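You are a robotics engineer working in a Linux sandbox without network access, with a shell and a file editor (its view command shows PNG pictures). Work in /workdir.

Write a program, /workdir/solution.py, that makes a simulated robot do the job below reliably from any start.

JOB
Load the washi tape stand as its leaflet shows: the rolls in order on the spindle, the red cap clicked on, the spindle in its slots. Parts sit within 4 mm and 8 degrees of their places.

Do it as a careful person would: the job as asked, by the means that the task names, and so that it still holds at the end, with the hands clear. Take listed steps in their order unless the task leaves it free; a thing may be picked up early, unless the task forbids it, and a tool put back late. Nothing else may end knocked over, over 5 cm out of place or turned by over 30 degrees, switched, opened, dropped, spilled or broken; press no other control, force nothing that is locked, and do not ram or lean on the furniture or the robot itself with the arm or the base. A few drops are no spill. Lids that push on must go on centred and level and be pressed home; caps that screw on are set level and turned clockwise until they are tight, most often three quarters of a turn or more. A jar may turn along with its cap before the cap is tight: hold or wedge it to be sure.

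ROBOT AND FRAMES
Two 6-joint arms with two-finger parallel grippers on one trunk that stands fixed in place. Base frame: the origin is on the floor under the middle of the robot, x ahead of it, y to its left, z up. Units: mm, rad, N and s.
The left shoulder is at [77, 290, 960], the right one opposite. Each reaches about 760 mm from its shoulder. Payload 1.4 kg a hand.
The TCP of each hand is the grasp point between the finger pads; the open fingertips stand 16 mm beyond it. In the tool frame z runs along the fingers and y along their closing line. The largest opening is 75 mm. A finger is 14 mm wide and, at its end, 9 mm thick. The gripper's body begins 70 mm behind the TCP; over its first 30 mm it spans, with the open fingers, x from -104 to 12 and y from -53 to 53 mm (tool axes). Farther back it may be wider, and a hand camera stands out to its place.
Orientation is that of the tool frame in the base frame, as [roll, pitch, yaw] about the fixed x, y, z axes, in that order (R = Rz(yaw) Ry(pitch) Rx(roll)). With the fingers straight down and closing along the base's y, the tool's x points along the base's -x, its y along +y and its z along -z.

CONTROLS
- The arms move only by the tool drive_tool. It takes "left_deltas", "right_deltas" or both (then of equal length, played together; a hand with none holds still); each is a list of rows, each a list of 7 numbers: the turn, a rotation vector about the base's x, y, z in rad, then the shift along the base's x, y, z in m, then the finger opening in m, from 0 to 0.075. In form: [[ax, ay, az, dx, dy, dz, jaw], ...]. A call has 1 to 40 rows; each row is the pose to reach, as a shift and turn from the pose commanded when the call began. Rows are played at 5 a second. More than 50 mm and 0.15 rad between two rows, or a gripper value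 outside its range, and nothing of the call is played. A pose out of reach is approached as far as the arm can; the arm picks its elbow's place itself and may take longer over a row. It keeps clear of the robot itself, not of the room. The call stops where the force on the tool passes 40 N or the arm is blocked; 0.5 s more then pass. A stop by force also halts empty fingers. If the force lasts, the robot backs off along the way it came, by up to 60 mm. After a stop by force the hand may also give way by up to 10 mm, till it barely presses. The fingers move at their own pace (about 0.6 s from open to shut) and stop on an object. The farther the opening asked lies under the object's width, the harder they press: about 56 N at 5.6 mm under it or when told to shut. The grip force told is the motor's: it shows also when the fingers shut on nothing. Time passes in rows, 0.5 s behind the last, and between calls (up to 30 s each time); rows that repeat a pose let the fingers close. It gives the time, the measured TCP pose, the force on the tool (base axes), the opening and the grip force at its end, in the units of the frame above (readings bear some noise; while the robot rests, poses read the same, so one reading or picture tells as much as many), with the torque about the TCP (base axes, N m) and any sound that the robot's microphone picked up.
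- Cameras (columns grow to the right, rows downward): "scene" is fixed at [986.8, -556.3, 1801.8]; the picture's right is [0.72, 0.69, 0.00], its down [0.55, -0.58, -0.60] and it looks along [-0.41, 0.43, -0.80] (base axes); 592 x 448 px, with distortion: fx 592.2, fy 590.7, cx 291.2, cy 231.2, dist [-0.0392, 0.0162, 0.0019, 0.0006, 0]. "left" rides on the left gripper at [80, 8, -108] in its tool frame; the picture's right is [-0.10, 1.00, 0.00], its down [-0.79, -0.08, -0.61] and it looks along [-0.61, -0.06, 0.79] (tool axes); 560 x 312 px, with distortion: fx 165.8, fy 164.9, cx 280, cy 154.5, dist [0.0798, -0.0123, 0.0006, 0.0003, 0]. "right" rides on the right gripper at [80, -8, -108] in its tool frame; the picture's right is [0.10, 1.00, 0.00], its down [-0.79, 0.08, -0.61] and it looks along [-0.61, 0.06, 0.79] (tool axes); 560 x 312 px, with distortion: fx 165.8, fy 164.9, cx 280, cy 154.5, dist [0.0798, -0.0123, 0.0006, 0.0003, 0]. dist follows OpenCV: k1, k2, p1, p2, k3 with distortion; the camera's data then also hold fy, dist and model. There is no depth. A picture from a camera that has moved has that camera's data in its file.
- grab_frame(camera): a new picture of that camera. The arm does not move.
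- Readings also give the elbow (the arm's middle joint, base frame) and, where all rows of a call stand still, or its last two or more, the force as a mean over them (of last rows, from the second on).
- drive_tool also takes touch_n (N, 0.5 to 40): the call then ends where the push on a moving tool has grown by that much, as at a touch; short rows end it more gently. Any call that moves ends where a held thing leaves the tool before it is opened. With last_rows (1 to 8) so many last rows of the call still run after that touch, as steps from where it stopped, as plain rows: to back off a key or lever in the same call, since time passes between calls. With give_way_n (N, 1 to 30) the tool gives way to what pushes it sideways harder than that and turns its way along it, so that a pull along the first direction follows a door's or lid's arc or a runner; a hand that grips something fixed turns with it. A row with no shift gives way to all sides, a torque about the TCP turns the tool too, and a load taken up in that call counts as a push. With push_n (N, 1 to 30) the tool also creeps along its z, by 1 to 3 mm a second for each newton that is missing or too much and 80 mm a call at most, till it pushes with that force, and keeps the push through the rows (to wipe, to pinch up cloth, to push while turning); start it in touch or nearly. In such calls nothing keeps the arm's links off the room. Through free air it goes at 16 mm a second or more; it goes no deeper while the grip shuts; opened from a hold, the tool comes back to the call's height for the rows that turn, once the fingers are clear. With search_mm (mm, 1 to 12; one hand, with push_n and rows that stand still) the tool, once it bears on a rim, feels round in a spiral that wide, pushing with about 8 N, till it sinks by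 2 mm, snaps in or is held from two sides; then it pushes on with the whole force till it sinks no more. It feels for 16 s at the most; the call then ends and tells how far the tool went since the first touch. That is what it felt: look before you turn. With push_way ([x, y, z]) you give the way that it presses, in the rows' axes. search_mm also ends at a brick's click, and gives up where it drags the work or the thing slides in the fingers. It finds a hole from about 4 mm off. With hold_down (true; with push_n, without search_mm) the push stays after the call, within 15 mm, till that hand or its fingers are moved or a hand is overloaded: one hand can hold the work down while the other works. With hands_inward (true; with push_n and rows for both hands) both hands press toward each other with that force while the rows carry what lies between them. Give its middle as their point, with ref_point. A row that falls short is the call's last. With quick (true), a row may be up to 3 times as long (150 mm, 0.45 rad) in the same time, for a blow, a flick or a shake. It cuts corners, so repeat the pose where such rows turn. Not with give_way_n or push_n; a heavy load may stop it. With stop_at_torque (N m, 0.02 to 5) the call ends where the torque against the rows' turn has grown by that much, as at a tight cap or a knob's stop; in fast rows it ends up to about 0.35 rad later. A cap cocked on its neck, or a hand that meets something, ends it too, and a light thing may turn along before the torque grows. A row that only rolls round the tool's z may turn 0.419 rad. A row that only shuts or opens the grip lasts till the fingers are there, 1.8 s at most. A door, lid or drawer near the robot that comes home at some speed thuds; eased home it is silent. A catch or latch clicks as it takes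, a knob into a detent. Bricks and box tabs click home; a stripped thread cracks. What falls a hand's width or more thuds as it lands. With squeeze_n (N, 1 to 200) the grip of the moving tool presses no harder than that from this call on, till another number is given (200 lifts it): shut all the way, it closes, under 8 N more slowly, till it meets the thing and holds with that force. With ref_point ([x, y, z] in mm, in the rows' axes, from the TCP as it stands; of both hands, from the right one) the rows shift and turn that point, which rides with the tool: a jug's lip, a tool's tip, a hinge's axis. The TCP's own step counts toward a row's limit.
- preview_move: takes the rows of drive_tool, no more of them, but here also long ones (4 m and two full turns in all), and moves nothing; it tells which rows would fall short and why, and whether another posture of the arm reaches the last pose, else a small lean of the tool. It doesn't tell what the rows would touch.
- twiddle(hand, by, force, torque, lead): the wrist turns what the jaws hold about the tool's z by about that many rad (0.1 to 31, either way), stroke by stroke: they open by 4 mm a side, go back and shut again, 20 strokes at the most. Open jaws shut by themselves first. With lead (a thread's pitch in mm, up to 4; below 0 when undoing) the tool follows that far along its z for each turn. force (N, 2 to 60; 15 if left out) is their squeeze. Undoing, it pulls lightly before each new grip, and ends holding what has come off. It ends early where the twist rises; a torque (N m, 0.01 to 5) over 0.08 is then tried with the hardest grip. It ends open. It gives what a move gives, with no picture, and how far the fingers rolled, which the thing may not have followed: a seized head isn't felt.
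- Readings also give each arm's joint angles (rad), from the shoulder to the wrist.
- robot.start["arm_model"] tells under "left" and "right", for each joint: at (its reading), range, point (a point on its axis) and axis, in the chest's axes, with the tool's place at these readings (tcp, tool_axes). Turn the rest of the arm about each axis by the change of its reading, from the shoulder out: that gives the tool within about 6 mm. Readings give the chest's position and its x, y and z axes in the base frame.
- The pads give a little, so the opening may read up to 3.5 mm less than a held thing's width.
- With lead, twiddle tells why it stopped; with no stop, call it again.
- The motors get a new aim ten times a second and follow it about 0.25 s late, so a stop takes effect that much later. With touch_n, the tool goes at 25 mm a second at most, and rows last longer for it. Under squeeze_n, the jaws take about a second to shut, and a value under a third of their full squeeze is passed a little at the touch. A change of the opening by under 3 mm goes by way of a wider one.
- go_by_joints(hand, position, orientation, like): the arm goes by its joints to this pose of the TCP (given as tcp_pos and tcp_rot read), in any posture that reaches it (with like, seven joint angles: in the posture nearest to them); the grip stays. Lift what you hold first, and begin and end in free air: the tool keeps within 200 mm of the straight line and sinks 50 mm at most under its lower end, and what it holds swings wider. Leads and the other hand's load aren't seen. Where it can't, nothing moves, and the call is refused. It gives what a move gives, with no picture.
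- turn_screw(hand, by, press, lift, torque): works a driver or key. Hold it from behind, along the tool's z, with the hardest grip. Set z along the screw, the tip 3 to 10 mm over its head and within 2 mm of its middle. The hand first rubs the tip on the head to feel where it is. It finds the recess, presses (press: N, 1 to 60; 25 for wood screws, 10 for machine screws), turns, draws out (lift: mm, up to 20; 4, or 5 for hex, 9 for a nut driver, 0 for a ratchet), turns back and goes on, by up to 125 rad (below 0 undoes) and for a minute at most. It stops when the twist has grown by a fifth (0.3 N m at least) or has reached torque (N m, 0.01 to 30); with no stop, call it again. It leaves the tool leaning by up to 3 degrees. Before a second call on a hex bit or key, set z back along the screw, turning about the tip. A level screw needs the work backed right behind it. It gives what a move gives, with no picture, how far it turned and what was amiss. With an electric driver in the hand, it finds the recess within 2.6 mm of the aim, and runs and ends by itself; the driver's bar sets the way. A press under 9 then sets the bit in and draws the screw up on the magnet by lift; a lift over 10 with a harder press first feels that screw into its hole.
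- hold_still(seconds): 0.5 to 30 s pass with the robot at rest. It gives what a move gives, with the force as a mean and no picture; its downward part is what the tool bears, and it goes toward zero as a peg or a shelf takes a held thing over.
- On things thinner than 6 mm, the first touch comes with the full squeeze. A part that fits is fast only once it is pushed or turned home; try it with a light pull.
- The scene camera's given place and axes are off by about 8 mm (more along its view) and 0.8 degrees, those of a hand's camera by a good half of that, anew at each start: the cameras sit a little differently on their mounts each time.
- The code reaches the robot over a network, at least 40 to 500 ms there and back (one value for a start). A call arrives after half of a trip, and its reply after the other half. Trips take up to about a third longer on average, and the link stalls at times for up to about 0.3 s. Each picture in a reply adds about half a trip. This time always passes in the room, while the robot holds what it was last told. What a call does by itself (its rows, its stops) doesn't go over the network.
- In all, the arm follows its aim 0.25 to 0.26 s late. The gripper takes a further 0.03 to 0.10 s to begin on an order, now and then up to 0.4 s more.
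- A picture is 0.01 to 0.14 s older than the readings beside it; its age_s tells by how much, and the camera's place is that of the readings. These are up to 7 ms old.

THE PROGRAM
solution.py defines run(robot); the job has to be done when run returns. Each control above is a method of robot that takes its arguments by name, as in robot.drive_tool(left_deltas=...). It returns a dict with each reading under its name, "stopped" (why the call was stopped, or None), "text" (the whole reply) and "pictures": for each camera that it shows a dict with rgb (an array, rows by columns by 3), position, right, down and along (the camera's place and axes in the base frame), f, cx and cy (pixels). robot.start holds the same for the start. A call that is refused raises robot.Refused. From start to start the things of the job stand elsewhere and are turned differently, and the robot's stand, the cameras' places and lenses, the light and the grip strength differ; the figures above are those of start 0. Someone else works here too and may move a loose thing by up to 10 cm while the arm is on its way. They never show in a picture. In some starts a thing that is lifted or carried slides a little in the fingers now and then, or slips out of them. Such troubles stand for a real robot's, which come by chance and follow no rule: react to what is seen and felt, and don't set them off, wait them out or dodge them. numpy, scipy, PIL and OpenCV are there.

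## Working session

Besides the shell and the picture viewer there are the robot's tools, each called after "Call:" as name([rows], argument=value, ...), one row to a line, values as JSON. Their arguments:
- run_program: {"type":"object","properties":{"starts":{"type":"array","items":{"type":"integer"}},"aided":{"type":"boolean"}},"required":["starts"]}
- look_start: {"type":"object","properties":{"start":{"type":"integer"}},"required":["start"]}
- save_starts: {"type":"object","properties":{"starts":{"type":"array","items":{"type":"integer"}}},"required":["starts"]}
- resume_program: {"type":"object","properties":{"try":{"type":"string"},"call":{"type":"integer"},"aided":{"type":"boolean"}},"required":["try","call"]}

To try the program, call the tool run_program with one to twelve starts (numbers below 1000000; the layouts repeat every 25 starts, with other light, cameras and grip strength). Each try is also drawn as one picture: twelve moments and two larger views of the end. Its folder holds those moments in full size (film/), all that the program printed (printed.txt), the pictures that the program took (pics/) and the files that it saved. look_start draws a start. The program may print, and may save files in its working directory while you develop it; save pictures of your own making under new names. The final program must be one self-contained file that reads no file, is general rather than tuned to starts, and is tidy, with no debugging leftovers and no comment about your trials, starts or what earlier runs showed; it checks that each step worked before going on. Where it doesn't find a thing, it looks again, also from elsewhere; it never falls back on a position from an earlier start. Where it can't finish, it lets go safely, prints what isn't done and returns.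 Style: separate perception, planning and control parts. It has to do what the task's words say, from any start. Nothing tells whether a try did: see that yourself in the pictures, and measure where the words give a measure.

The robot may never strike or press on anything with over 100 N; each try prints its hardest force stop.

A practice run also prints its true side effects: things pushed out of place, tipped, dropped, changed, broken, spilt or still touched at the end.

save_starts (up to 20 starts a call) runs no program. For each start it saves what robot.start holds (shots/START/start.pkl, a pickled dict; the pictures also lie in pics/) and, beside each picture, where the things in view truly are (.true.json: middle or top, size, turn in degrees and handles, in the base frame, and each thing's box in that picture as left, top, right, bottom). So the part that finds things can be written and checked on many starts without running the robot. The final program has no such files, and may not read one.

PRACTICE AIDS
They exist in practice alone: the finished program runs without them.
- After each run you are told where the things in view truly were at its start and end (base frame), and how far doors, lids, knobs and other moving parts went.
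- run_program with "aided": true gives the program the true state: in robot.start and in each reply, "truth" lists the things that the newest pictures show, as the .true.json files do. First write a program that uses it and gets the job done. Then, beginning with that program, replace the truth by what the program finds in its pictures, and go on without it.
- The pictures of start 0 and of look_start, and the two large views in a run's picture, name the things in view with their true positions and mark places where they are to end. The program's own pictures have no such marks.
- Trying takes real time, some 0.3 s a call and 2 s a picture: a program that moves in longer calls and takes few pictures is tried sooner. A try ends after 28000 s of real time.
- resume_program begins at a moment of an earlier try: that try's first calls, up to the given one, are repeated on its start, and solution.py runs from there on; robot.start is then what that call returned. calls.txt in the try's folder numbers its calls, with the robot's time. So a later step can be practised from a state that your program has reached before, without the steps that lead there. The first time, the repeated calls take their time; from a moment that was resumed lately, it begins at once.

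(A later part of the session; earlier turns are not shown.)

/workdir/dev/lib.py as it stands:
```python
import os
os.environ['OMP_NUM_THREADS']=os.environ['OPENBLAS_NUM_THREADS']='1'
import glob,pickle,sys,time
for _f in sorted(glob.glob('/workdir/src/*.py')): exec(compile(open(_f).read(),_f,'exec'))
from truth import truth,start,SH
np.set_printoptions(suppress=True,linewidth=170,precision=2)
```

```bash
cd /workdir && cat src/50_control.py
```

```text
# ======================================================================================
# Control
# ======================================================================================

class Setback(Exception):
    """A step did not go as planned."""

    gravity = 1


class Impasse(Setback):
    """No way was found to go on."""

    gravity = 8


class Stuck(Setback):
    """An arm did not get to a tool pose."""

    def __init__(self, hand, why):
        super().__init__(f"the {hand} arm did not get there: {why}")


class Arm:
    """Moves one arm. Its joints are soft and stick, so each aim leads its goal by the lag
    that friction and load cause, and that lag is learnt as the arm moves."""

    STIFFNESS = np.array([80, 80, 80, 10, 10, 10]) * 1000.0
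    FRICTION = np.array([0.007, 0.022, 0.019, 0.019, 0.013, 0.012])
    RUN_UP = np.array([0.016, 0.025, 0.025, 0.025, 0.025, 0.025])

    def __init__(self, robot, hand, tracker):
        self.robot, self.hand, self.tracker, self.chain = robot, hand, tracker, tracker.chains[hand]
        self.command, self.command_known = pose_from_reading(robot.start, hand), True
        self.jaw = FULL_OPENING
        self.friction, self.sag = self.FRICTION.copy(), np.zeros(6)
        self.weight = 0.0
        self.sounds = ""

    @property
    def joints(self):
        return self.tracker.joints[self.hand]

    @property
    def opening(self):
        return self.tracker.openings[self.hand]

    def tool(self):
        return self.tracker.pose(self.hand)

    def _note(self, reply):
        self.sounds += str(reply.get("heard", ""))
        self.tracker.take_readings(reply)

    def _send(self, poses):
        """Play tool poses as rows."""
        for first in range(0, len(poses), 40):
            part = poses[first:first + 40]
            rows = np.column_stack([rotvec_of(part[:, :3, :3] @ self.command[:3, :3].T),
                                    (part[:, :3, 3] - self.command[:3, 3]) / 1000,
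                                    np.full(len(part), self.jaw / 1000)])
            try:
                reply = self.robot.drive_tool(**{self.hand + "_deltas": rows.tolist()})
            except self.robot.Refused as refusal:
                raise Stuck(self.hand, refusal) from refusal
            self._note(reply)
            self.command = part[-1]
            trouble = reply["stopped"] or next((key for key in reply if "out of reach" in key), None)
            if trouble:
                self.command, self.command_known = pose_from_reading(reply, self.hand), False
                raise Stuck(self.hand, trouble)

    def _play(self, aims):
        """Play joint aims, split where they lie too far apart for one row."""
        aims = np.clip(aims, self.chain.low + 0.005, self.chain.high - 0.005)
        poses, last = [], self.command
        for pose in self.chain.tool(aims):
            twist = twist_between(last, pose)
            count = int(max(np.linalg.norm(twist[:3]) / 48, np.linalg.norm(twist[3:]) / 0.145)) + 1
            poses += [nudge(last, twist * (i + 1) / count) for i in range(count)]
            last = pose
        self._send(np.array(poses))

    def _bearing(self, path, push=0.0):
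        """The aims that hold these postures against the load's weight and push down so hard."""
        lever = self.chain.tool_and_jacobian(path)[1][..., 2, :]
        return path + self.sag + lever * (self.weight - push) / self.STIFFNESS

    def _follow(self, path, push=0.0):
        """Run through postures (as read) and come to rest on the last."""
        steps = np.diff(np.vstack([self.joints, path]), axis=0)
        moving = np.abs(steps).sum(axis=0) > 0.003
        aims = self._bearing(path, push)
        led = aims + np.sign(steps) * moving * self.friction
        self._play(np.vstack([led, led[-1], aims[-1]]))

    def _learn(self, goal, directions):
        miss = np.clip(goal - self.joints, -0.02, 0.02)
        self.sag = np.clip(self.sag + 0.35 * miss * np.abs(directions), -0.04, 0.04)
        self.friction = np.clip(self.friction + 0.3 * miss * directions,
                                0.3 * self.FRICTION, 2.5 * self.FRICTION)

    def _posture_for(self, tool, exact=True):
        joints, reached = self.chain.solve(tool, self.tracker.true_joints(self.hand))
        if exact and not np.all(reached):
            raise Stuck(self.hand, "it is out of reach")
        return joints - self.tracker.errors[self.hand]

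    def travel(self, corners):
        """Go through free air by way of these true postures, easing in and out of each leg.
        The heavier the load, the slower."""
        path = []
        corners = corners - self.tracker.errors[self.hand]
        for a, b in zip(corners, corners[1:]):
            twist = twist_between(*self.chain.tool(np.array([a, b])))
            rows = max(np.linalg.norm(twist[:3]) / 26, np.abs(b - a).max() / 0.09)
            count = 2 + int(rows * (1 + self.weight))
            shares = np.arange(1, count + 1) / count
            path.append(a + np.outer((shares + (1 - np.cos(np.pi * shares)) / 2) / 2, b - a))
        self._follow(np.vstack(path))

    def glide(self, tool, step=6.0, exact=True, push=0.0):
        """Take the tool straight to a pose, so many mm a row, bearing down with this force."""
        start = self.tool()
        twist = twist_between(start, tool)
        count = 1 + int(max(np.linalg.norm(twist[:3]), 150 * np.linalg.norm(twist[3:])) / step)
        poses = np.array([nudge(start, twist * (i + 1) / count) for i in range(count)])
        self._follow(self._posture_for(poses, exact), push)

    def descend(self, tool):
        """Glide down through free air, and learn from how that ends."""
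        goal = self._posture_for(tool)
        way = goal - self.joints
        self.glide(tool)
        self._learn(goal, np.sign(way) * (np.abs(way) > 0.01))

    def rise(self, height, step=12.0):
        """Go straight up, or as nearly so as the arm can."""
        self.glide(shifted(self.tool(), height * UP), step, exact=False)

    def settle(self, tool, tolerance=0.8):
        """Come to rest on a pose exactly, with a run-up in the way that the joints will go on down."""
        goal = self._posture_for(tool)
        onward = np.linalg.solve(self.chain.tool_and_jacobian(goal)[1], np.r_[-UP, 0, 0, 0])
        directions = np.where(onward < -1e-4, -1, 1)
        for _ in range(3):
            leads = [-self.friction - self.RUN_UP] * 2 + [
                self.friction - share * self.RUN_UP for share in (1, 0.5, 0, 0)] + [0]
            self._play(np.array([self._bearing(goal) + directions * lead for lead in leads]))
            self._learn(goal, directions)
            if np.linalg.norm(self.tool()[:3, 3] - tool[:3, 3]) < tolerance:
                break

    def press(self, tool, force):
        """Push straight down with this force where the tool is to be at this pose."""
        goal = self._posture_for(tool)
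        self._play(np.array([self._bearing(goal, share * force) for share in (0.7, 0.8, 0.9, 1, 1)]))

    def set_jaw(self, opening):
        self.jaw = float(np.clip(opening, 0, FULL_OPENING))
        self._send(np.array([self.command] * 2))

    def pause(self, seconds):
        self._note(self.robot.hold_still(seconds=seconds))

    def anchor(self):
        """After a stop the commanded pose is uncertain: give it anew, in free air."""
        if not self.command_known:
            pose = self.chain.tool(self.joints)
            try:
                self._note(self.robot.go_by_joints(
                    hand=self.hand, position=pose[:3, 3].tolist(),
                    orientation=Rotation.from_matrix(pose[:3, :3]).as_euler("xyz").tolist()))
            except self.robot.Refused:
                return
            self.command, self.command_known = pose, True
```

```bash
cd /workdir && cat src/60_job.py
```

```text
# ======================================================================================
# The job
# ======================================================================================

class Handler:
    """The basic acts: looking, going, picking up and letting go, each one checked."""

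    def __init__(self, robot):
        chains = {hand: Chain(robot.start, hand) for hand in HANDS}
        self.senses = Senses(robot, chains)
        self.tracker = self.senses.tracker
        self.planner = Planner(self.tracker, self.senses.ground)
        self.arms = {hand: Arm(robot, hand, self.tracker) for hand in HANDS}
        self.lookouts = itertools.cycle(self.planner.lookouts())
        self.last_move = None

    # ---- looking

    def look(self, *sources):
        """The parts that new pictures show where they should be."""
        seen = self.senses.look(*sources)
        if self.senses.displaced:
            raise Setback("the " + " and the ".join(sorted(self.senses.displaced)) + " moved")
        return seen

    def unseen(self, names, *sources):
        """Those of these parts that neither these cameras nor the scene camera show in place."""
        for cameras in (sources, ("scene",)):
            seen = self.look(*cameras)
            names = [name for name in names if seen.isdisjoint(self.tracker.group(name))]
            if not names or "scene" in cameras:
                return names

    def expect(self, names, *sources):
        for name in self.unseen(names, *sources):
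            raise Setback(f"the {name} is not where it should be")

    def look_from_elsewhere(self):
        hand, tool = next(self.lookouts)
        self.park(other_hand(hand))
        self.go(hand, tool)
        self.senses.survey()

    def locate_parts(self):
        """See that all parts' places are known, looking from more and more sides."""
        for _ in range(4):
            if self.tracker.lost:
                self.look_from_elsewhere()
        if self.tracker.lost:
            raise Impasse("can't find the " + " and the ".join(sorted(self.tracker.lost)))

    # ---- going

    def go(self, hand, tool):
        arm = self.arms[hand]
        arm.anchor()
        way = self.planner.way(hand, tool, max(arm.opening, arm.jaw))
        if way is None:
            raise Stuck(hand, "it is out of reach")
        arm.travel(way)

    def park(self, hand):
        tool = self.planner.parking(hand)
        if np.linalg.norm(self.arms[hand].tool()[:3, 3] - tool[:3, 3]) > 40:
            self.go(hand, tool)

    def aim(self, name, move):
        """A move's tool pose, corrected by where the hand's camera now shows the part."""
        self.expect([name], move.hand)
        return aligned(move.tool, move.part, self.tracker.pose(name))

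    def hover(self, name, move):
        """Bring the hand to rest right above the pose that it is to take on a part."""
        arm, rise = self.arms[move.hand], self.planner.headroom(name, move.part, move.tool)
        self.park(other_hand(move.hand))
        arm.jaw = move.grip.opening
        self.go(move.hand, shifted(move.tool, (rise + 15) * UP))
        arm.settle(shifted(self.aim(name, move), rise * UP), 1.5)

    def straddle(self, name, move):
        """Bring the open fingers down round a part."""
        self.hover(name, move)
        arm, tool = self.arms[move.hand], self.aim(name, move)
        for tolerance in (2.8, 3.6, 4.6):
            arm.descend(tool)
            self.tracker.loosen(name, spread_on_table(move.part, 1, 0))
            self.look(move.hand)
            tool = aligned(move.tool, move.part, self.tracker.pose(name))
            if np.linalg.norm((tool - arm.tool())[:3, 3]) < tolerance:
                return
            arm.rise(20)
        raise Stuck(move.hand, f"the fingers won't come down round the {name}")

    def line_up(self, name, base, goal, height, tolerance):
        """Hold a part exactly so high over its goal, a pose on another part."""
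        tracker, arm = self.tracker, self.arms[self.tracker.holder(name)]
        tracker.loosen(name, spread(2, 2))
        self.expect([name, base], arm.hand, "scene")
        tool = self.tool_for(name, base, goal, height)
        for attempt in range(5):
            arm.settle(tool, min(tolerance, 0.8))
            self.expect([name, base], arm.hand)
            tool = self.tool_for(name, base, goal, height)
            if np.linalg.norm((tool - arm.tool())[:2, 3]) < tolerance + 0.25 * attempt:
                return
        raise Stuck(arm.hand, f"the {name} won't line up with the {base}")

    def feed(self, name, goal, mouth, play):
        """Lower a lined-up part past the height where it goes over the spindle, in steps so
        short that it can't tip the spindle over by landing on it."""
        arm = self.arms[self.tracker.holder(name)]
        for depth in (5, 9, 13, 17):
            arm.glide(self.tool_for(name, "spindle", goal, mouth - depth), 4)
            *aside, above = self.offset(name, "spindle", goal)
            if np.hypot(*aside) > play or above < mouth - 4.5:
                break
        self.expect([name, "spindle"], arm.hand)
        *aside, above = self.offset(name, "spindle", goal)
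        if np.hypot(*aside) > play or above > mouth - 2.5:
            raise Setback(f"the {name} did not go over the spindle")

    def tool_for(self, name, base, goal, height=0.0):
        """The tool's pose that puts a held part so high over a pose on another part."""
        tracker = self.tracker
        return aligned(tracker.pose(tracker.holder(name)), tracker.pose(name),
                       shifted(tracker.pose(base) @ goal, height * UP))

    def offset(self, name, base, goal):
        """How far a part's middle is from where it would be at its goal, in the base's axes."""
        middle = (LOADED_LENGTH / 2 if name == "spindle" else SHAPES[name].middle[2]) * UP
        return carry(self.tracker.pose(name, base), middle) - carry(goal, middle)

    # ---- taking and leaving

    def pick(self, name, move):
        tracker, arm = self.tracker, self.arms[move.hand]
        self.straddle(name, move)
        arm.set_jaw(0)
        if not -4.5 < arm.opening - move.grip.width < 2.5:
            raise Setback(f"the fingers did not close on the {name}")
        held = tracker.pose(name, arm.hand)
        if name in LEAFLET_ORDER and not -65 < Grip(inverse(held), 0).tilt < 115:
            held = held @ upside_down(name)
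        pinch = carry(inverse(held), PAD)[2] * UP
        rotation = swing(held[:3, 2], unit(held[:3, 2] * (1, 0, 1))) @ held[:3, :3]
        centred = rigid(carry(held, pinch) * (1, 0, 1) - rotation @ pinch, rotation)
        tracker.put(name, arm.hand, centred, spread(2, 2))
        arm.weight = 0.2 * len(tracker.group(name))
        arm.rise(25, 8)
        tracker.unsettle_rolls(name)
        self.expect([name], arm.hand)

    def drag(self, name, move):
        """Bear lightly on a roll's rim and pull it nearer."""
        tracker, arm = self.tracker, self.arms[move.hand]
        self.hover(name, move)
        tool = self.aim(name, move)
        goal = shifted(tracker.pose(name), move.pull)
        tracker.put(name, None, goal, spread_on_table(goal, 20, 0))
        arm.glide(tool, 4, push=1.0)
        arm.glide(shifted(tool, move.pull), 4, push=1.5)
        arm.rise(40, 8)
        self.expect([name], arm.hand)

    def release(self, name, parent, local, doubt, rise):
        """Let a part go, draw the hand up, and see that the part stayed."""
        arm = self.arms[self.tracker.holder(name)]
        self.tracker.put(name, parent, local, doubt)
        arm.weight = 0.0
        arm.set_jaw(arm.opening + LET_GO)
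        arm.rise(rise)
        if self.unseen([name], arm.hand):
            self.tracker.lose(name)
            raise Setback(f"the {name} did not stay where it was put")

    def set_down(self, name, move):
        arm = self.arms[move.hand]
        self.go(move.hand, shifted(move.tool, 35 * UP))
        self.look(move.hand)
        arm.glide(self.tool_for(name, None, move.part, -0.5), 4)
        rest, slant = settled(name, move.part, np.eye(4)), angle_between(move.part[:3, 2], UP)
        self.release(name, None, rest, spread_on_table(rest, 4 + 10 * slant, 0),
                     self.planner.headroom(name, move.part, move.tool))
        if slant > STEEPEST_FALL * DEG:
            self.tracker.lose(name)
            raise Setback(f"the {name} is turned only halfway up")

    def put_away(self, hand):
        """Set down whatever a hand holds."""
        load = self.tracker.load(hand)
        if load:
            move = self.planner.set_down(load, self.planner.spots(load))
            if not np.isfinite(move.cost):
                raise Impasse(f"no place found to set the {load} down")
            self.set_down(load, move)

    def fetch(self, name, base, goals, rise):
        """Get a part into a hand that can take it to one of these poses on another part or on
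        the table. Returns the move that does that."""
        for hand in HANDS:
            if self.tracker.load(hand) != name:
                self.put_away(hand)
        acts = {"pick": self.pick, "drag": self.drag, "set down": self.set_down}
        for _ in range(10):
            move = self.planner.next_move(name, self.tracker.pose(base) @ np.array(goals), rise)
            if not np.isfinite(move.cost):
                break
            self.last_move = move
            if move.action == "deliver":
                self.park(other_hand(move.hand))
                return move
            acts[move.action](name, move)
        raise Impasse(f"no way found to take the {name} to its place")

    def bring(self, name, base, goals, rise):
        """Carry a part to so high over one of these poses on another part. Returns that pose."""
        move = self.fetch(name, base, goals, rise)
        self.go(move.hand, shifted(move.tool, (rise + 7) * UP))
        return inverse(self.tracker.pose(base)) @ move.part

    def withdraw(self):
        """After a setback: find out what the hands hold, and lift them clear."""
        self.arms["left"].pause(1.5)
        for hand, arm in self.arms.items():
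            load = self.tracker.load(hand)
            if load and arm.opening < 8:
                self.tracker.lose(load)
                arm.weight = 0.0
            if not self.tracker.load(hand) and arm.jaw == 0 and arm.opening > 3:
                arm.set_jaw(arm.opening + LET_GO)
            height = self.planner.clear_height(hand) - arm.tool()[2, 3]
            if height > 3:
                arm.rise(height)


class Job(Handler):
    """The leaflet's steps. After a setback the work goes on from whatever the cameras then show."""

    PATIENCE = 24

    def run(self):
        patience, trouble = self.PATIENCE, None
        while patience > 0:
            try:
                if trouble:
                    self.recover(trouble)
                self.work()
                print("Done: the rolls and the cap are on the spindle, and it lies in the stand.")
                return
            except Setback as setback:
                print("Setback:", setback)
                patience, trouble = patience - setback.gravity, setback
        self.give_up()

    def recover(self, trouble):
        self.withdraw()
        if self.last_move and not (self.tracker.lost or self.senses.displaced):
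            self.planner.failures[self.last_move.hand].append(self.last_move.tool)
        self.last_move = None
        for name in self.tracker.parts():
            if self.tracker.parent[name] is None:
                self.tracker.loosen(name, spread_on_table(self.tracker.pose(name), 2, 1))
        self.senses.survey()
        if isinstance(trouble, Impasse):
            self.look_from_elsewhere()

    def steps_left(self):
        """The parts that aren't in their places yet, in the leaflet's order."""
        places = {**dict.fromkeys(STACK, "spindle"), "spindle": "stand"}
        return [name for name, place in places.items() if self.tracker.parent[name] != place]

    def work(self):
        self.locate_parts()
        while self.steps_left():
            name = self.steps_left()[0]
            if name == "spindle":
                self.lay_in()
            elif not self.spindle_is_ready(name):
                self.set_up_spindle(name)
            elif name == "cap":
                self.fit_cap()
            else:
                self.thread(name)
        for hand in HANDS:
            self.park(hand)
        self.check_in_slots("scene")

    def spindle_is_ready(self, name):
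        """Whether the spindle stands on the table where the arms can put this part on it."""
        return (self.tracker.is_upright("spindle") and not self.tracker.holder("spindle")
                and np.isfinite(self.planner.loading_cost(name, self.tracker.pose("spindle"))))

    def set_up_spindle(self, name):
        """Stand the spindle on a free place that the arms reach well."""
        spots = [spot for spot in self.planner.spots("spindle")
                 if self.planner.loading_cost(name, spot) < Planner.GOOD_ENOUGH]
        if not spots:
            raise Impasse("no place found to stand the spindle on")
        self.set_down("spindle", self.fetch("spindle", None, spots, 30))

    def thread(self, roll):
        """Lower a roll over the standing spindle."""
        tracker, seat = self.tracker, seat_height(roll)
        goal = self.bring(roll, "spindle", landings(roll), lead_in(roll))
        arm, level = self.arms[tracker.holder(roll)], goal[2, 3]
        self.line_up(roll, "spindle", goal, PEG_TOP + 4 - level, 1.3)
        self.feed(roll, goal, BARREL_TOP - level, 4.5)
        arm.glide(self.tool_for(roll, "spindle", goal))
        tracker.loosen("spindle", spread_on_table(tracker.pose("spindle"), 2, 0))
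        self.release(roll, "spindle", rigid(seat * UP), spread((1.5, 1.5, 0.5), 0.7), lead_in(roll) + 10)

    def fit_cap(self):
        """Set the cap over the peg and press it till it snaps on."""
        goal = self.bring("cap", "spindle", landings("cap"), lead_in("cap"))
        arm = self.arms[self.tracker.holder("cap")]
        self.line_up("cap", "spindle", goal, PEG_TOP + 4 - BARREL_TOP, 0.7)
        self.feed("cap", goal, PEG_TOP - BARREL_TOP - 1, 3)
        seated = shifted(arm.tool(), -self.offset("cap", "spindle", goal)[2] * UP)
        if not (self.press_home(arm, seated) or self.cap_holds(arm, seated)):
            raise Setback("the cap did not click on")
        self.tracker.loosen("spindle", spread_on_table(self.tracker.pose("spindle"), 2, 0))
        self.release("cap", "spindle", goal, spread(0.5, 1), 35)

    @staticmethod
    def press_home(arm, seated):
        """Press harder and harder. Tells whether the cap was heard to snap on."""
        arm.sounds = ""
        with contextlib.suppress(Stuck):
            for force in (8, 12, 16, 20, 23):
                arm.press(seated, force)
                if "snap" in arm.sounds:
                    break
        arm.press(seated, 0)
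        return "snap" in arm.sounds

    def cap_holds(self, arm, seated):
        """Lift the cap a little and see whether the spindle comes along."""
        tracker, standing = self.tracker, self.tracker.pose("spindle")
        arm.rise(11, 4)
        tracker.loosen("spindle", spread((2, 2, 10), 2))
        self.senses.look(arm.hand, "scene")
        holds = tracker.pose("cap", "spindle")[2, 3] < BARREL_TOP + 4
        tracker.put("spindle", None, standing, spread_on_table(standing, 3, 0))
        if holds:
            arm.glide(seated, 4)
        return holds

    def lay_in(self):
        """Lower the loaded spindle into the stand's slots, its flanges between the uprights."""
        goal = self.bring("spindle", "stand", SLOT_POSES, 53)
        arm = self.arms[self.tracker.holder("spindle")]
        self.tracker.unsettle_rolls("spindle")
        self.line_up("spindle", "stand", goal, 42, 1.2)
        for height, highest in ((14, 21), (-1, 10)):
            arm.glide(self.tool_for("spindle", "stand", goal, height), 4)
            self.tracker.loosen("spindle", spread(2, 2))
            self.expect(["spindle", "stand"], arm.hand)
            along, across, above = self.offset("spindle", "stand", goal)
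            if abs(along) > 5 or abs(across) > 5 or above > highest:
                raise Setback("the spindle did not go into the slots")
        self.tracker.unsettle_rolls("spindle")
        self.release("spindle", "stand", goal, spread(3, 3), 60)
        self.check_in_slots(arm.hand, "scene")

    def check_in_slots(self, *sources):
        if self.unseen(["spindle"], *sources):
            self.tracker.lose("spindle")
            raise Setback("the spindle is gone from the stand")
        along, across, above = self.offset("spindle", "stand", SLOT_POSES[0])
        slant = np.arccos(abs(self.tracker.pose("spindle", "stand")[0, 2]))
        if np.hypot(across, above) > 4 or slant > 5 * DEG:
            self.tracker.detach("spindle", spread(3, 3))
            raise Setback("the spindle does not lie in both slots")

    def give_up(self):
        """Put down whatever is held, clear the hands, and say what is left to do."""
        for act, hand in itertools.product((self.put_away, self.put_away, self.park), HANDS):
            with contextlib.suppress(Setback):
                self.withdraw()
                act(hand)
        print("Not done:", ", ".join("the spindle into the stand" if name == "spindle" else
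                                     f"the {name} onto the spindle" for name in self.steps_left()))


def run(robot):
    Job(robot).run()
```

```bash
cd /workdir; cat build.sh; cat dev/edit.py; cat dev/t_plan.py
```

```text
#!/bin/sh
# ./build.sh dev  -> with logging wrapper ; ./build.sh faults "{layout:[(kind,part,..)]}" ; ./build.sh -> clean final program
cd /workdir && cat src/*.py > solution.py
[ -n "$1" ] && cat dev/wrap.py >> solution.py
[ "$1" = faults ] && cat dev/faults.py dev/layouts.txt >> solution.py && echo "_PLAN=$2" >> solution.py
python3 -c "compile(open('solution.py').read(),'s','exec')" && wc -l solution.py
def sub(p,*pairs):
    p='/workdir/'+p; s=open(p).read()
    for a,b in pairs:
        assert s.count(a)==1,(p,a,s.count(a)); s=s.replace(a,b)
    open(p,'w').write(s)
from lib import *
import os
class R: pass
def senses(s):
    f=f'/tmp/senses{s}.pkl'
    if not os.path.exists(f):
        r=R(); r.start=st=start(s); S=Senses(r,{h:Chain(st,h) for h in HANDS}); pickle.dump((S.tracker,S.ground),open(f,'wb'))
    return pickle.load(open(f,'rb'))
def bring(P,n,goals,rise):
    tr=P.tracker; o=''
    for i in range(7):
        m=P.next_move(n,goals,rise)
        if not np.isfinite(m.cost): return o+' FAIL',False
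        if i==0: o+=f"{m.cost:.1f}"
        if m.action=='pick': tr.put(n,m.hand,inverse(m.grip.tool),spread(1,1)); o+=f"{m.hand[0]}{m.grip.tilt:.0f}"
        elif m.action in('drag','set down'): tr.put(n,None,settled(n,shifted(m.part,0 if m.pull is None else m.pull),np.eye(4)),spread(1,1)); o+='/'+m.action.upper()+'/'
        else: return o,True
    return o+' LOOP',False
def whole(P):
    tr=P.tracker; o=''
    for n in STACK:
        h=seat_height(n); goals=[shifted(tr.pose('spindle'),(h+d)*UP) for d in ((2,) if h>30 else (2,10,18))]
        o+=f" {n[:2]} "+bring(P,n,goals,PEG_TOP+15-h)[0]
        tr.put(n,'spindle',rigid(h*UP),spread(1,1))
    return o+' | '+bring(P,'spindle',tr.pose('stand')@np.array(SLOT_POSES),53)[0]
if __name__=='__main__':
  for s in map(int,sys.argv[1:]):
    tr,g=senses(s); t0=time.time()
    print(s,whole(Planner(tr,g)),'%.0fs'%(time.time()-t0),flush=True)
```

```bash
cd /workdir && cat src/20_vision.py
```

```text
# ======================================================================================
# Perception: what one picture tells about one thing
# ======================================================================================

class Colour:
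    """A colour as hue and saturation in the plane of (log R/G, log G/B), grey at its origin.
    A dark one stands out by its shade too. Blur makes its edges show so many pixels inset."""

    def __init__(self, hue, saturation, spread, shade=0.0, inset=0.0):
        self.hue, self.saturation, self.spread = hue * DEG, saturation, spread * DEG
        self.inset = inset
        red, blue = saturation * np.cos(self.hue), -saturation * np.sin(self.hue)
        rgb = np.exp([red, 0.0, blue])
        self.weights = (unit(rgb - rgb.mean()) + shade / np.sqrt(3)).astype(np.float32)

    def likeness(self, picture, window):
        """For each pixel, from 0 to 1, how well it fits the colour."""
        off = (picture.hue[window] - self.hue + np.pi) % (2 * np.pi) - np.pi
        strength = np.clip((picture.saturation[window] / self.saturation - 0.25) / 0.35, 0, 1)
        return (strength / (1 + (off / self.spread) ** 4)).astype(np.float32)

    def contrast(self, picture):
        """A one-channel picture in which a thing of this colour is brighter than its ground."""
        return picture.rgb @ self.weights


class Varnished(Colour):
    """A dark brown that pales to a reddish grey where it mirrors the light."""

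    def likeness(self, picture, window):
        green, saturation = picture.rgb[window][..., 1], picture.saturation[window]
        pale = np.clip(np.minimum.reduce([(green - 35) / 10, (95 - green) / 15, (0.28 - saturation) / 0.06]), 0, 1)
        return np.maximum(super().likeness(picture, window),
                          pale * Colour(12, 0.14, 28).likeness(picture, window))


class Black:
    """The colour of the fingers."""

    inset = 0.0

    def likeness(self, picture, window):
        return np.clip((85 - picture.rgb[window].max(axis=2)) / 30, 0, 1)

    def contrast(self, picture):
        return -picture.rgb.mean(axis=2)


COLOURS = {
    "stand": Varnished(34, 0.30, 15, shade=-0.3, inset=0.3), "spindle": Colour(58, 0.34, 10),
    "cap": Colour(6, 0.85, 11, inset=0.3), "yellow": Colour(81, 0.68, 10),
    "teal": Colour(178, 0.78, 22), "pink": Colour(-24, 0.35, 16), "blue": Colour(-113, 0.50, 20),
}
CAP_AGAINST_ROLLS = Colour(6, 0.85, 11, inset=-0.5)
WHOLE = (slice(None), slice(None))


class Picture:
    """A white-balanced picture with its lens."""

    _ray_maps = {}

    def __init__(self, data):
        rgb = np.asarray(data["rgb"], np.float32)
        self.height, self.width = rgb.shape[:2]
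        self.focal = np.array([data["f"], data.get("fy", data["f"])])
        self.centre = np.array([data["cx"], data["cy"]])
        self.dist = np.array(data.get("dist", np.zeros(5)), float)
        axes = np.column_stack([data["right"], data["down"], data["along"]])
        self.given_pose = rigid(data["position"], Rotation.from_matrix(axes).as_matrix())

        lit = rgb[rgb.max(axis=2) >= np.percentile(rgb.max(axis=2), 40)] + 4
        self.rgb = rgb / np.median(lit / lit[:, 1:2], axis=0) * (120 / np.median(lit[:, 1]))
        self.rgb = self.rgb.astype(np.float32)
        logs = np.log(cv2.GaussianBlur(self.rgb, (0, 0), 0.6) + 5)
        red, yellow = logs[..., 0] - logs[..., 1], logs[..., 1] - logs[..., 2]
        self.hue, self.saturation = np.arctan2(yellow, red), np.hypot(red, yellow)
        self.rays = self._ray_map()

    def _ray_map(self):
        key = (self.width, self.height, *self.focal, *self.centre, *self.dist)
        if key not in self._ray_maps:
            pixels = np.dstack(np.meshgrid(np.arange(self.width), np.arange(self.height)))
            flat = (pixels - self.centre) / self.focal
            goal = flat.copy()
            for _ in range(20):
                flat += 0.8 * (goal - self._distort(flat))
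            self._ray_maps[key] = unit(np.dstack([flat, np.ones(flat.shape[:2])]))
        return self._ray_maps[key]

    def _distort(self, flat):
        k1, k2, p1, p2, k3 = self.dist
        x, y = flat[..., 0], flat[..., 1]
        r = np.minimum(x * x + y * y, 4.0)
        gain = 1 + r * (k1 + r * (k2 + r * k3))
        return np.stack([x * gain + 2 * p1 * x * y + p2 * (r + 2 * x * x),
                         y * gain + 2 * p2 * x * y + p1 * (r + 2 * y * y)], axis=-1)

    def project(self, points):
        """Pixels of points in the camera's axes; those behind it land far outside."""
        flat = points[..., :2] / np.maximum(points[..., 2:], 1e-3)
        return self._distort(np.clip(flat, -5, 5)) * self.focal + self.centre

    def project_slope(self, points):
        """How the pixels move with the points: n x 2 x 3."""
        pixels = self.project(points)
        return np.stack([(self.project(points + 0.01 * axis) - pixels) / 0.01
                         for axis in np.eye(3)], axis=-1)

    def contains(self, pixels, border=0):
        size = np.array([self.width, self.height])
        return np.all((pixels >= border) & (pixels <= size - 1 - border), axis=-1)

    def window(self, shape, pose, border=0):
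        """The part of the picture that a shape at this pose can cover, as two slices."""
        corners = carry(pose, shape.corners)
        size = np.array([self.width, self.height])
        if corners[:, 2].max() < 5:
            return slice(0, 0), slice(0, 0)
        pixels = self.project(corners)
        low = np.clip(np.floor(pixels.min(axis=0)) - border - 2, 0, size).astype(int)
        high = np.clip(np.ceil(pixels.max(axis=0)) + border + 3, 0, size).astype(int)
        return slice(low[1], high[1]), slice(low[0], high[0])

    def render(self, shape, pose, window):
        """The depth and the coloured pixels of a shape within a window."""
        rays = self.rays[window]
        depth, coloured = shape.trace(inverse(pose)[:3, 3], rays.reshape(-1, 3) @ pose[:3, :3])
        return depth.reshape(rays.shape[:2]), coloured.reshape(rays.shape[:2])

    def cover(self, solids, window):
        """A depth picture of some (shape, pose) pairs, filled in within a window."""
        depth = np.full((self.height, self.width), np.inf)
        for shape, pose in solids:
            part = tuple(slice(max(a.start, b.start), min(a.stop, b.stop))
                         for a, b in zip(window, self.window(shape, pose)))
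            if depth[part].size:
                depth[part] = np.minimum(depth[part], self.render(shape, pose, part)[0])
        return depth


def sample(image, pixels):
    pixels = np.atleast_2d(pixels).astype(np.float32)
    if pixels.ndim == 2:
        return sample(image, pixels[:, None])[:, 0]
    return cv2.remap(image, pixels[..., 0], pixels[..., 1], cv2.INTER_CUBIC,
                     borderMode=cv2.BORDER_REPLICATE)


def outline(picture, shape, pose, cover):
    """The visible border of a shape's colour: points in the shape's axes, their pixels,
    outward normals in the picture, lengths in pixels, and slopes of pixel by point.
    cover is the depth picture of everything else."""
    eye = inverse(pose)[:3, 3]
    points, steps = shape.edges(eye)
    seen = carry(pose, points)
    pixels = picture.project(seen)
    keep = picture.contains(pixels, 3) & (seen[:, 2] > 10)
    points, steps, seen, pixels = points[keep], steps[keep], seen[keep], pixels[keep]
    slopes = picture.project_slope(seen) @ pose[:3, :3]
    along = np.einsum("nij,nj->ni", slopes, steps)
    normals = unit(np.column_stack([along[:, 1], -along[:, 0]]))

    sight = points - eye
    distance = np.linalg.norm(sight, axis=1)
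    across = unit(np.cross(sight, steps))
    across *= np.sign(np.einsum("ni,nij,nj->n", normals, slopes, across))[:, None]
    depth_a, colour_a = shape.trace(eye, unit(sight + 0.15 * across))
    depth_b, colour_b = shape.trace(eye, unit(sight - 0.45 * across))
    depth_c, colour_c = shape.trace(eye, unit(sight - 0.15 * across))
    depth_d, colour_d = shape.trace(eye, unit(sight + 0.45 * across))
    forward = colour_b & ~colour_a & (np.minimum(depth_a, depth_b) > distance - 6)
    backward = colour_d & ~colour_c & (np.minimum(depth_c, depth_d) > distance - 6)
    normals[backward] *= -1
    keep = forward ^ backward
    for offset in (-2, 0, 2):
        column, row = (pixels + offset * normals).round().astype(int).T
        keep &= cover[row, column] > distance - 3
    lengths = np.linalg.norm(along, axis=1)
    return points[keep], pixels[keep], normals[keep], lengths[keep], slopes[keep]


def find_edges(contrast, pixels, normals, reach):
    """How far along each normal the contrast falls off, and how steeply."""
    offsets = np.arange(-reach - 1, reach + 1.01, 0.25)
    probes = pixels[:, None] + offsets[None, :, None] * normals[:, None]
    beside = normals[:, None, ::-1] * (0.8, -0.8)
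    profile = sum(sample(contrast, probes + side * beside) for side in (-1, 0, 1)) / 3
    fall, offsets = (profile[:, :-6] - profile[:, 6:]) / 1.5, offsets[3:-3]
    peaks = (fall[:, 1:-1] >= fall[:, :-2]) & (fall[:, 1:-1] > fall[:, 2:])
    merit = peaks * fall[:, 1:-1] * np.exp(-(offsets[1:-1] / reach) ** 2)
    rows, best = np.arange(len(pixels)), merit.argmax(axis=1) + 1
    before, peak, after = (fall[rows, best + i] for i in (-1, 0, 1))
    between = 0.5 * (before - after) / np.minimum(before - 2 * peak + after, -1e-6)
    found = merit.max(axis=1) > 0
    return np.where(found, offsets[best] + 0.25 * between, 0), np.where(found, peak, 0)


class Match:
    """A shape fitted to a picture, starting from a pose in the camera's axes and its covariance.

    pose is the result. information and gradient tell what the edges say about a twist from it.
    in_view is the share of the shape that nothing known hides; quality runs from 0 to 1."""

    def __init__(self, picture, shape, colour, pose, covariance, solids):
        self.picture, self.shape, self.colour = picture, shape, colour
        self.expected, self.covariance, self.pose = pose, covariance, pose
        self.in_view = self.quality = self.pixels = 0.0
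        self.information, self.gradient = np.zeros((6, 6)), np.zeros(6)
        middle = carry(pose, shape.middle)
        self.distance = np.linalg.norm(middle)
        if middle[2] < 0.3 * self.distance:
            return
        self.gate = int(min(60, 3 + 3.5 * np.sqrt(np.linalg.eigvalsh(self._pixel_spread()[1])[-1])))
        self.cover = picture.cover(solids, picture.window(shape, pose, self.gate + 8))
        self._judge_colour()

    def _pixel_spread(self):
        """How the shape's middle moves in the picture with a twist, and its covariance there."""
        middle = carry(self.pose, self.shape.middle)
        slope = self.picture.project_slope(middle[None])[0] @ self.pose[:3, :3]
        slope = np.hstack([slope, -slope @ skew(self.shape.middle)])
        return slope, slope @ self.covariance @ slope.T + np.eye(2)

    def _judge_colour(self):
        """How much more of the colour there is inside the outline than round it."""
        window = self.picture.window(self.shape, self.pose, 6)
        if not self.cover[window].size:
            self.in_view = self.pixels = 0.0
            return 0.0
        depth, coloured = self.picture.render(self.shape, self.pose, window)
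        inside = coloured & (self.cover[window] > depth - 2)
        self.pixels = inside.sum()
        framed = self.picture.contains(self.picture.project(carry(self.pose, self.shape.corners)))
        self.in_view = framed.mean() * self.pixels / max(1, coloured.sum())
        if self.pixels < 12:
            return 0.0
        away = cv2.distanceTransform((~coloured).astype(np.uint8), cv2.DIST_L2, 3)
        around = (away > 1.5) & (away < 6) & np.isinf(self.cover[window])
        likeness = self.colour.likeness(self.picture, window)
        return likeness[inside].mean() - likeness[around].sum() / (around.sum() + 10)

    def slide(self):
        """Move the shape onto the patch of its colour that fits best within the gate."""
        window = self.picture.window(self.shape, self.pose, self.gate)
        if not self.cover[window].size:
            return 0.0
        depth, coloured = self.picture.render(self.shape, self.pose, window)
        if coloured.sum() < 12:
            return 0.0
        rows, columns = np.nonzero(coloured)
        box = slice(rows.min(), rows.max() + 1), slice(columns.min(), columns.max() + 1)
        front = np.where(coloured, depth, np.median(depth[coloured])) - 2
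        evidence = (self.colour.likeness(self.picture, window) - 0.35) * (self.cover[window] > front)
        evidence = np.pad(evidence.astype(np.float32), self.gate)
        evidence = evidence[box[0].start:box[0].stop + 2 * self.gate,
                            box[1].start:box[1].stop + 2 * self.gate]
        scores = cv2.matchTemplate(evidence, coloured[box].astype(np.float32), cv2.TM_CCORR)
        scores /= max(self.pixels, 0.3 * coloured.sum())
        steps = np.arange(-self.gate, self.gate + 1)
        shifts = np.dstack(np.meshgrid(steps, steps))
        tightness = np.linalg.inv(self._pixel_spread()[1])
        scores -= 0.006 * np.einsum("rci,ij,rcj->rc", shifts, tightness, shifts)
        self._shift(shifts.reshape(-1, 2)[scores.argmax()])
        return scores.max()

    def slide_by_edges(self):
        """Move the shape to where the contrast across its outline is greatest within the gate."""
        _, pixels, normals, _, _ = outline(self.picture, self.shape, self.pose, self.cover)
        contrast = self.colour.contrast(self.picture)
        steps = np.arange(-self.gate, self.gate + 1)
        shifts = np.dstack(np.meshgrid(steps, steps)).reshape(-1, 1, 2)
        fall = (sample(contrast, shifts + pixels - 1.5 * normals)
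                - sample(contrast, shifts + pixels + 1.5 * normals))
        self._shift(shifts[np.clip(fall, -40, 40).sum(axis=1).argmax(), 0])

    def _shift(self, shift):
        slope, spread = self._pixel_spread()
        self.pose = nudge(self.pose, self.covariance @ slope.T @ np.linalg.solve(spread, shift))

    def refine(self, reaches=(5, 4, 3, 2, 2)):
        """Fit the outline to the picture's edges."""
        contrast, support = self.colour.contrast(self.picture), 0.0
        for reach in reaches:
            points, pixels, normals, lengths, slopes = outline(
                self.picture, self.shape, self.pose, self.cover)
            if len(points) < 8:
                return self
            offsets, strengths = find_edges(contrast, pixels - self.colour.inset * normals,
                                            normals, reach)
            sharp = np.clip(strengths / max(np.percentile(strengths, 75), 1e-3), 0, 1) ** 2
            weights = (np.minimum(lengths, 2.5) / 2 * sharp * (strengths > 1.5)
                       / (1 + (4 * offsets / reach) ** 2) ** 2 / 0.4 ** 2)
            support = np.average((strengths > 1.5) & (np.abs(offsets) < 1.0), weights=lengths)
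            self._weigh(points, normals, slopes, offsets, weights)
            known = twist_between(self.expected, self.pose)
            gain = self.covariance @ np.linalg.inv(np.eye(6) + self.information @ self.covariance)
            step = gain @ (self.gradient + self.information @ known) - known
            self.pose = nudge(self.pose, step)
            self.gradient = self.gradient - self.information @ step
        self.quality = max(0.0, self._judge_colour()) * support
        return self

    def _weigh(self, points, normals, slopes, offsets, weights):
        """The normal equations, less what a swollen or shifted outline could explain as well."""
        pull = np.einsum("ni,nij->nj", normals, slopes)
        rows = np.column_stack([pull, np.cross(points, pull), np.ones(len(points)), normals])
        swell = np.hypot(0.15, 0.15 * self.picture.focal[0] / self.distance)
        normal = rows.T @ (rows * weights[:, None])
        normal[6:, 6:] += np.diag(1 / np.array([swell, 0.2, 0.2]) ** 2)
        gradient = rows.T @ (weights * offsets)
        share = normal[:6, 6:] @ np.linalg.inv(normal[6:, 6:])
        self.information = normal[:6, :6] - share @ normal[6:, :6]
        self.gradient = gradient[:6] - share @ gradient[6:]

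    def fit(self):
        if self.pixels >= 12:
            self.slide()
            self.refine()
        return self

    def good(self):
        return self.quality > 0.35 and self.in_view > 0.15

    def conspicuous(self):
        """Whether the shape could hardly be overlooked if it were there."""
        return self.in_view > 0.4 and self.pixels > 60
```

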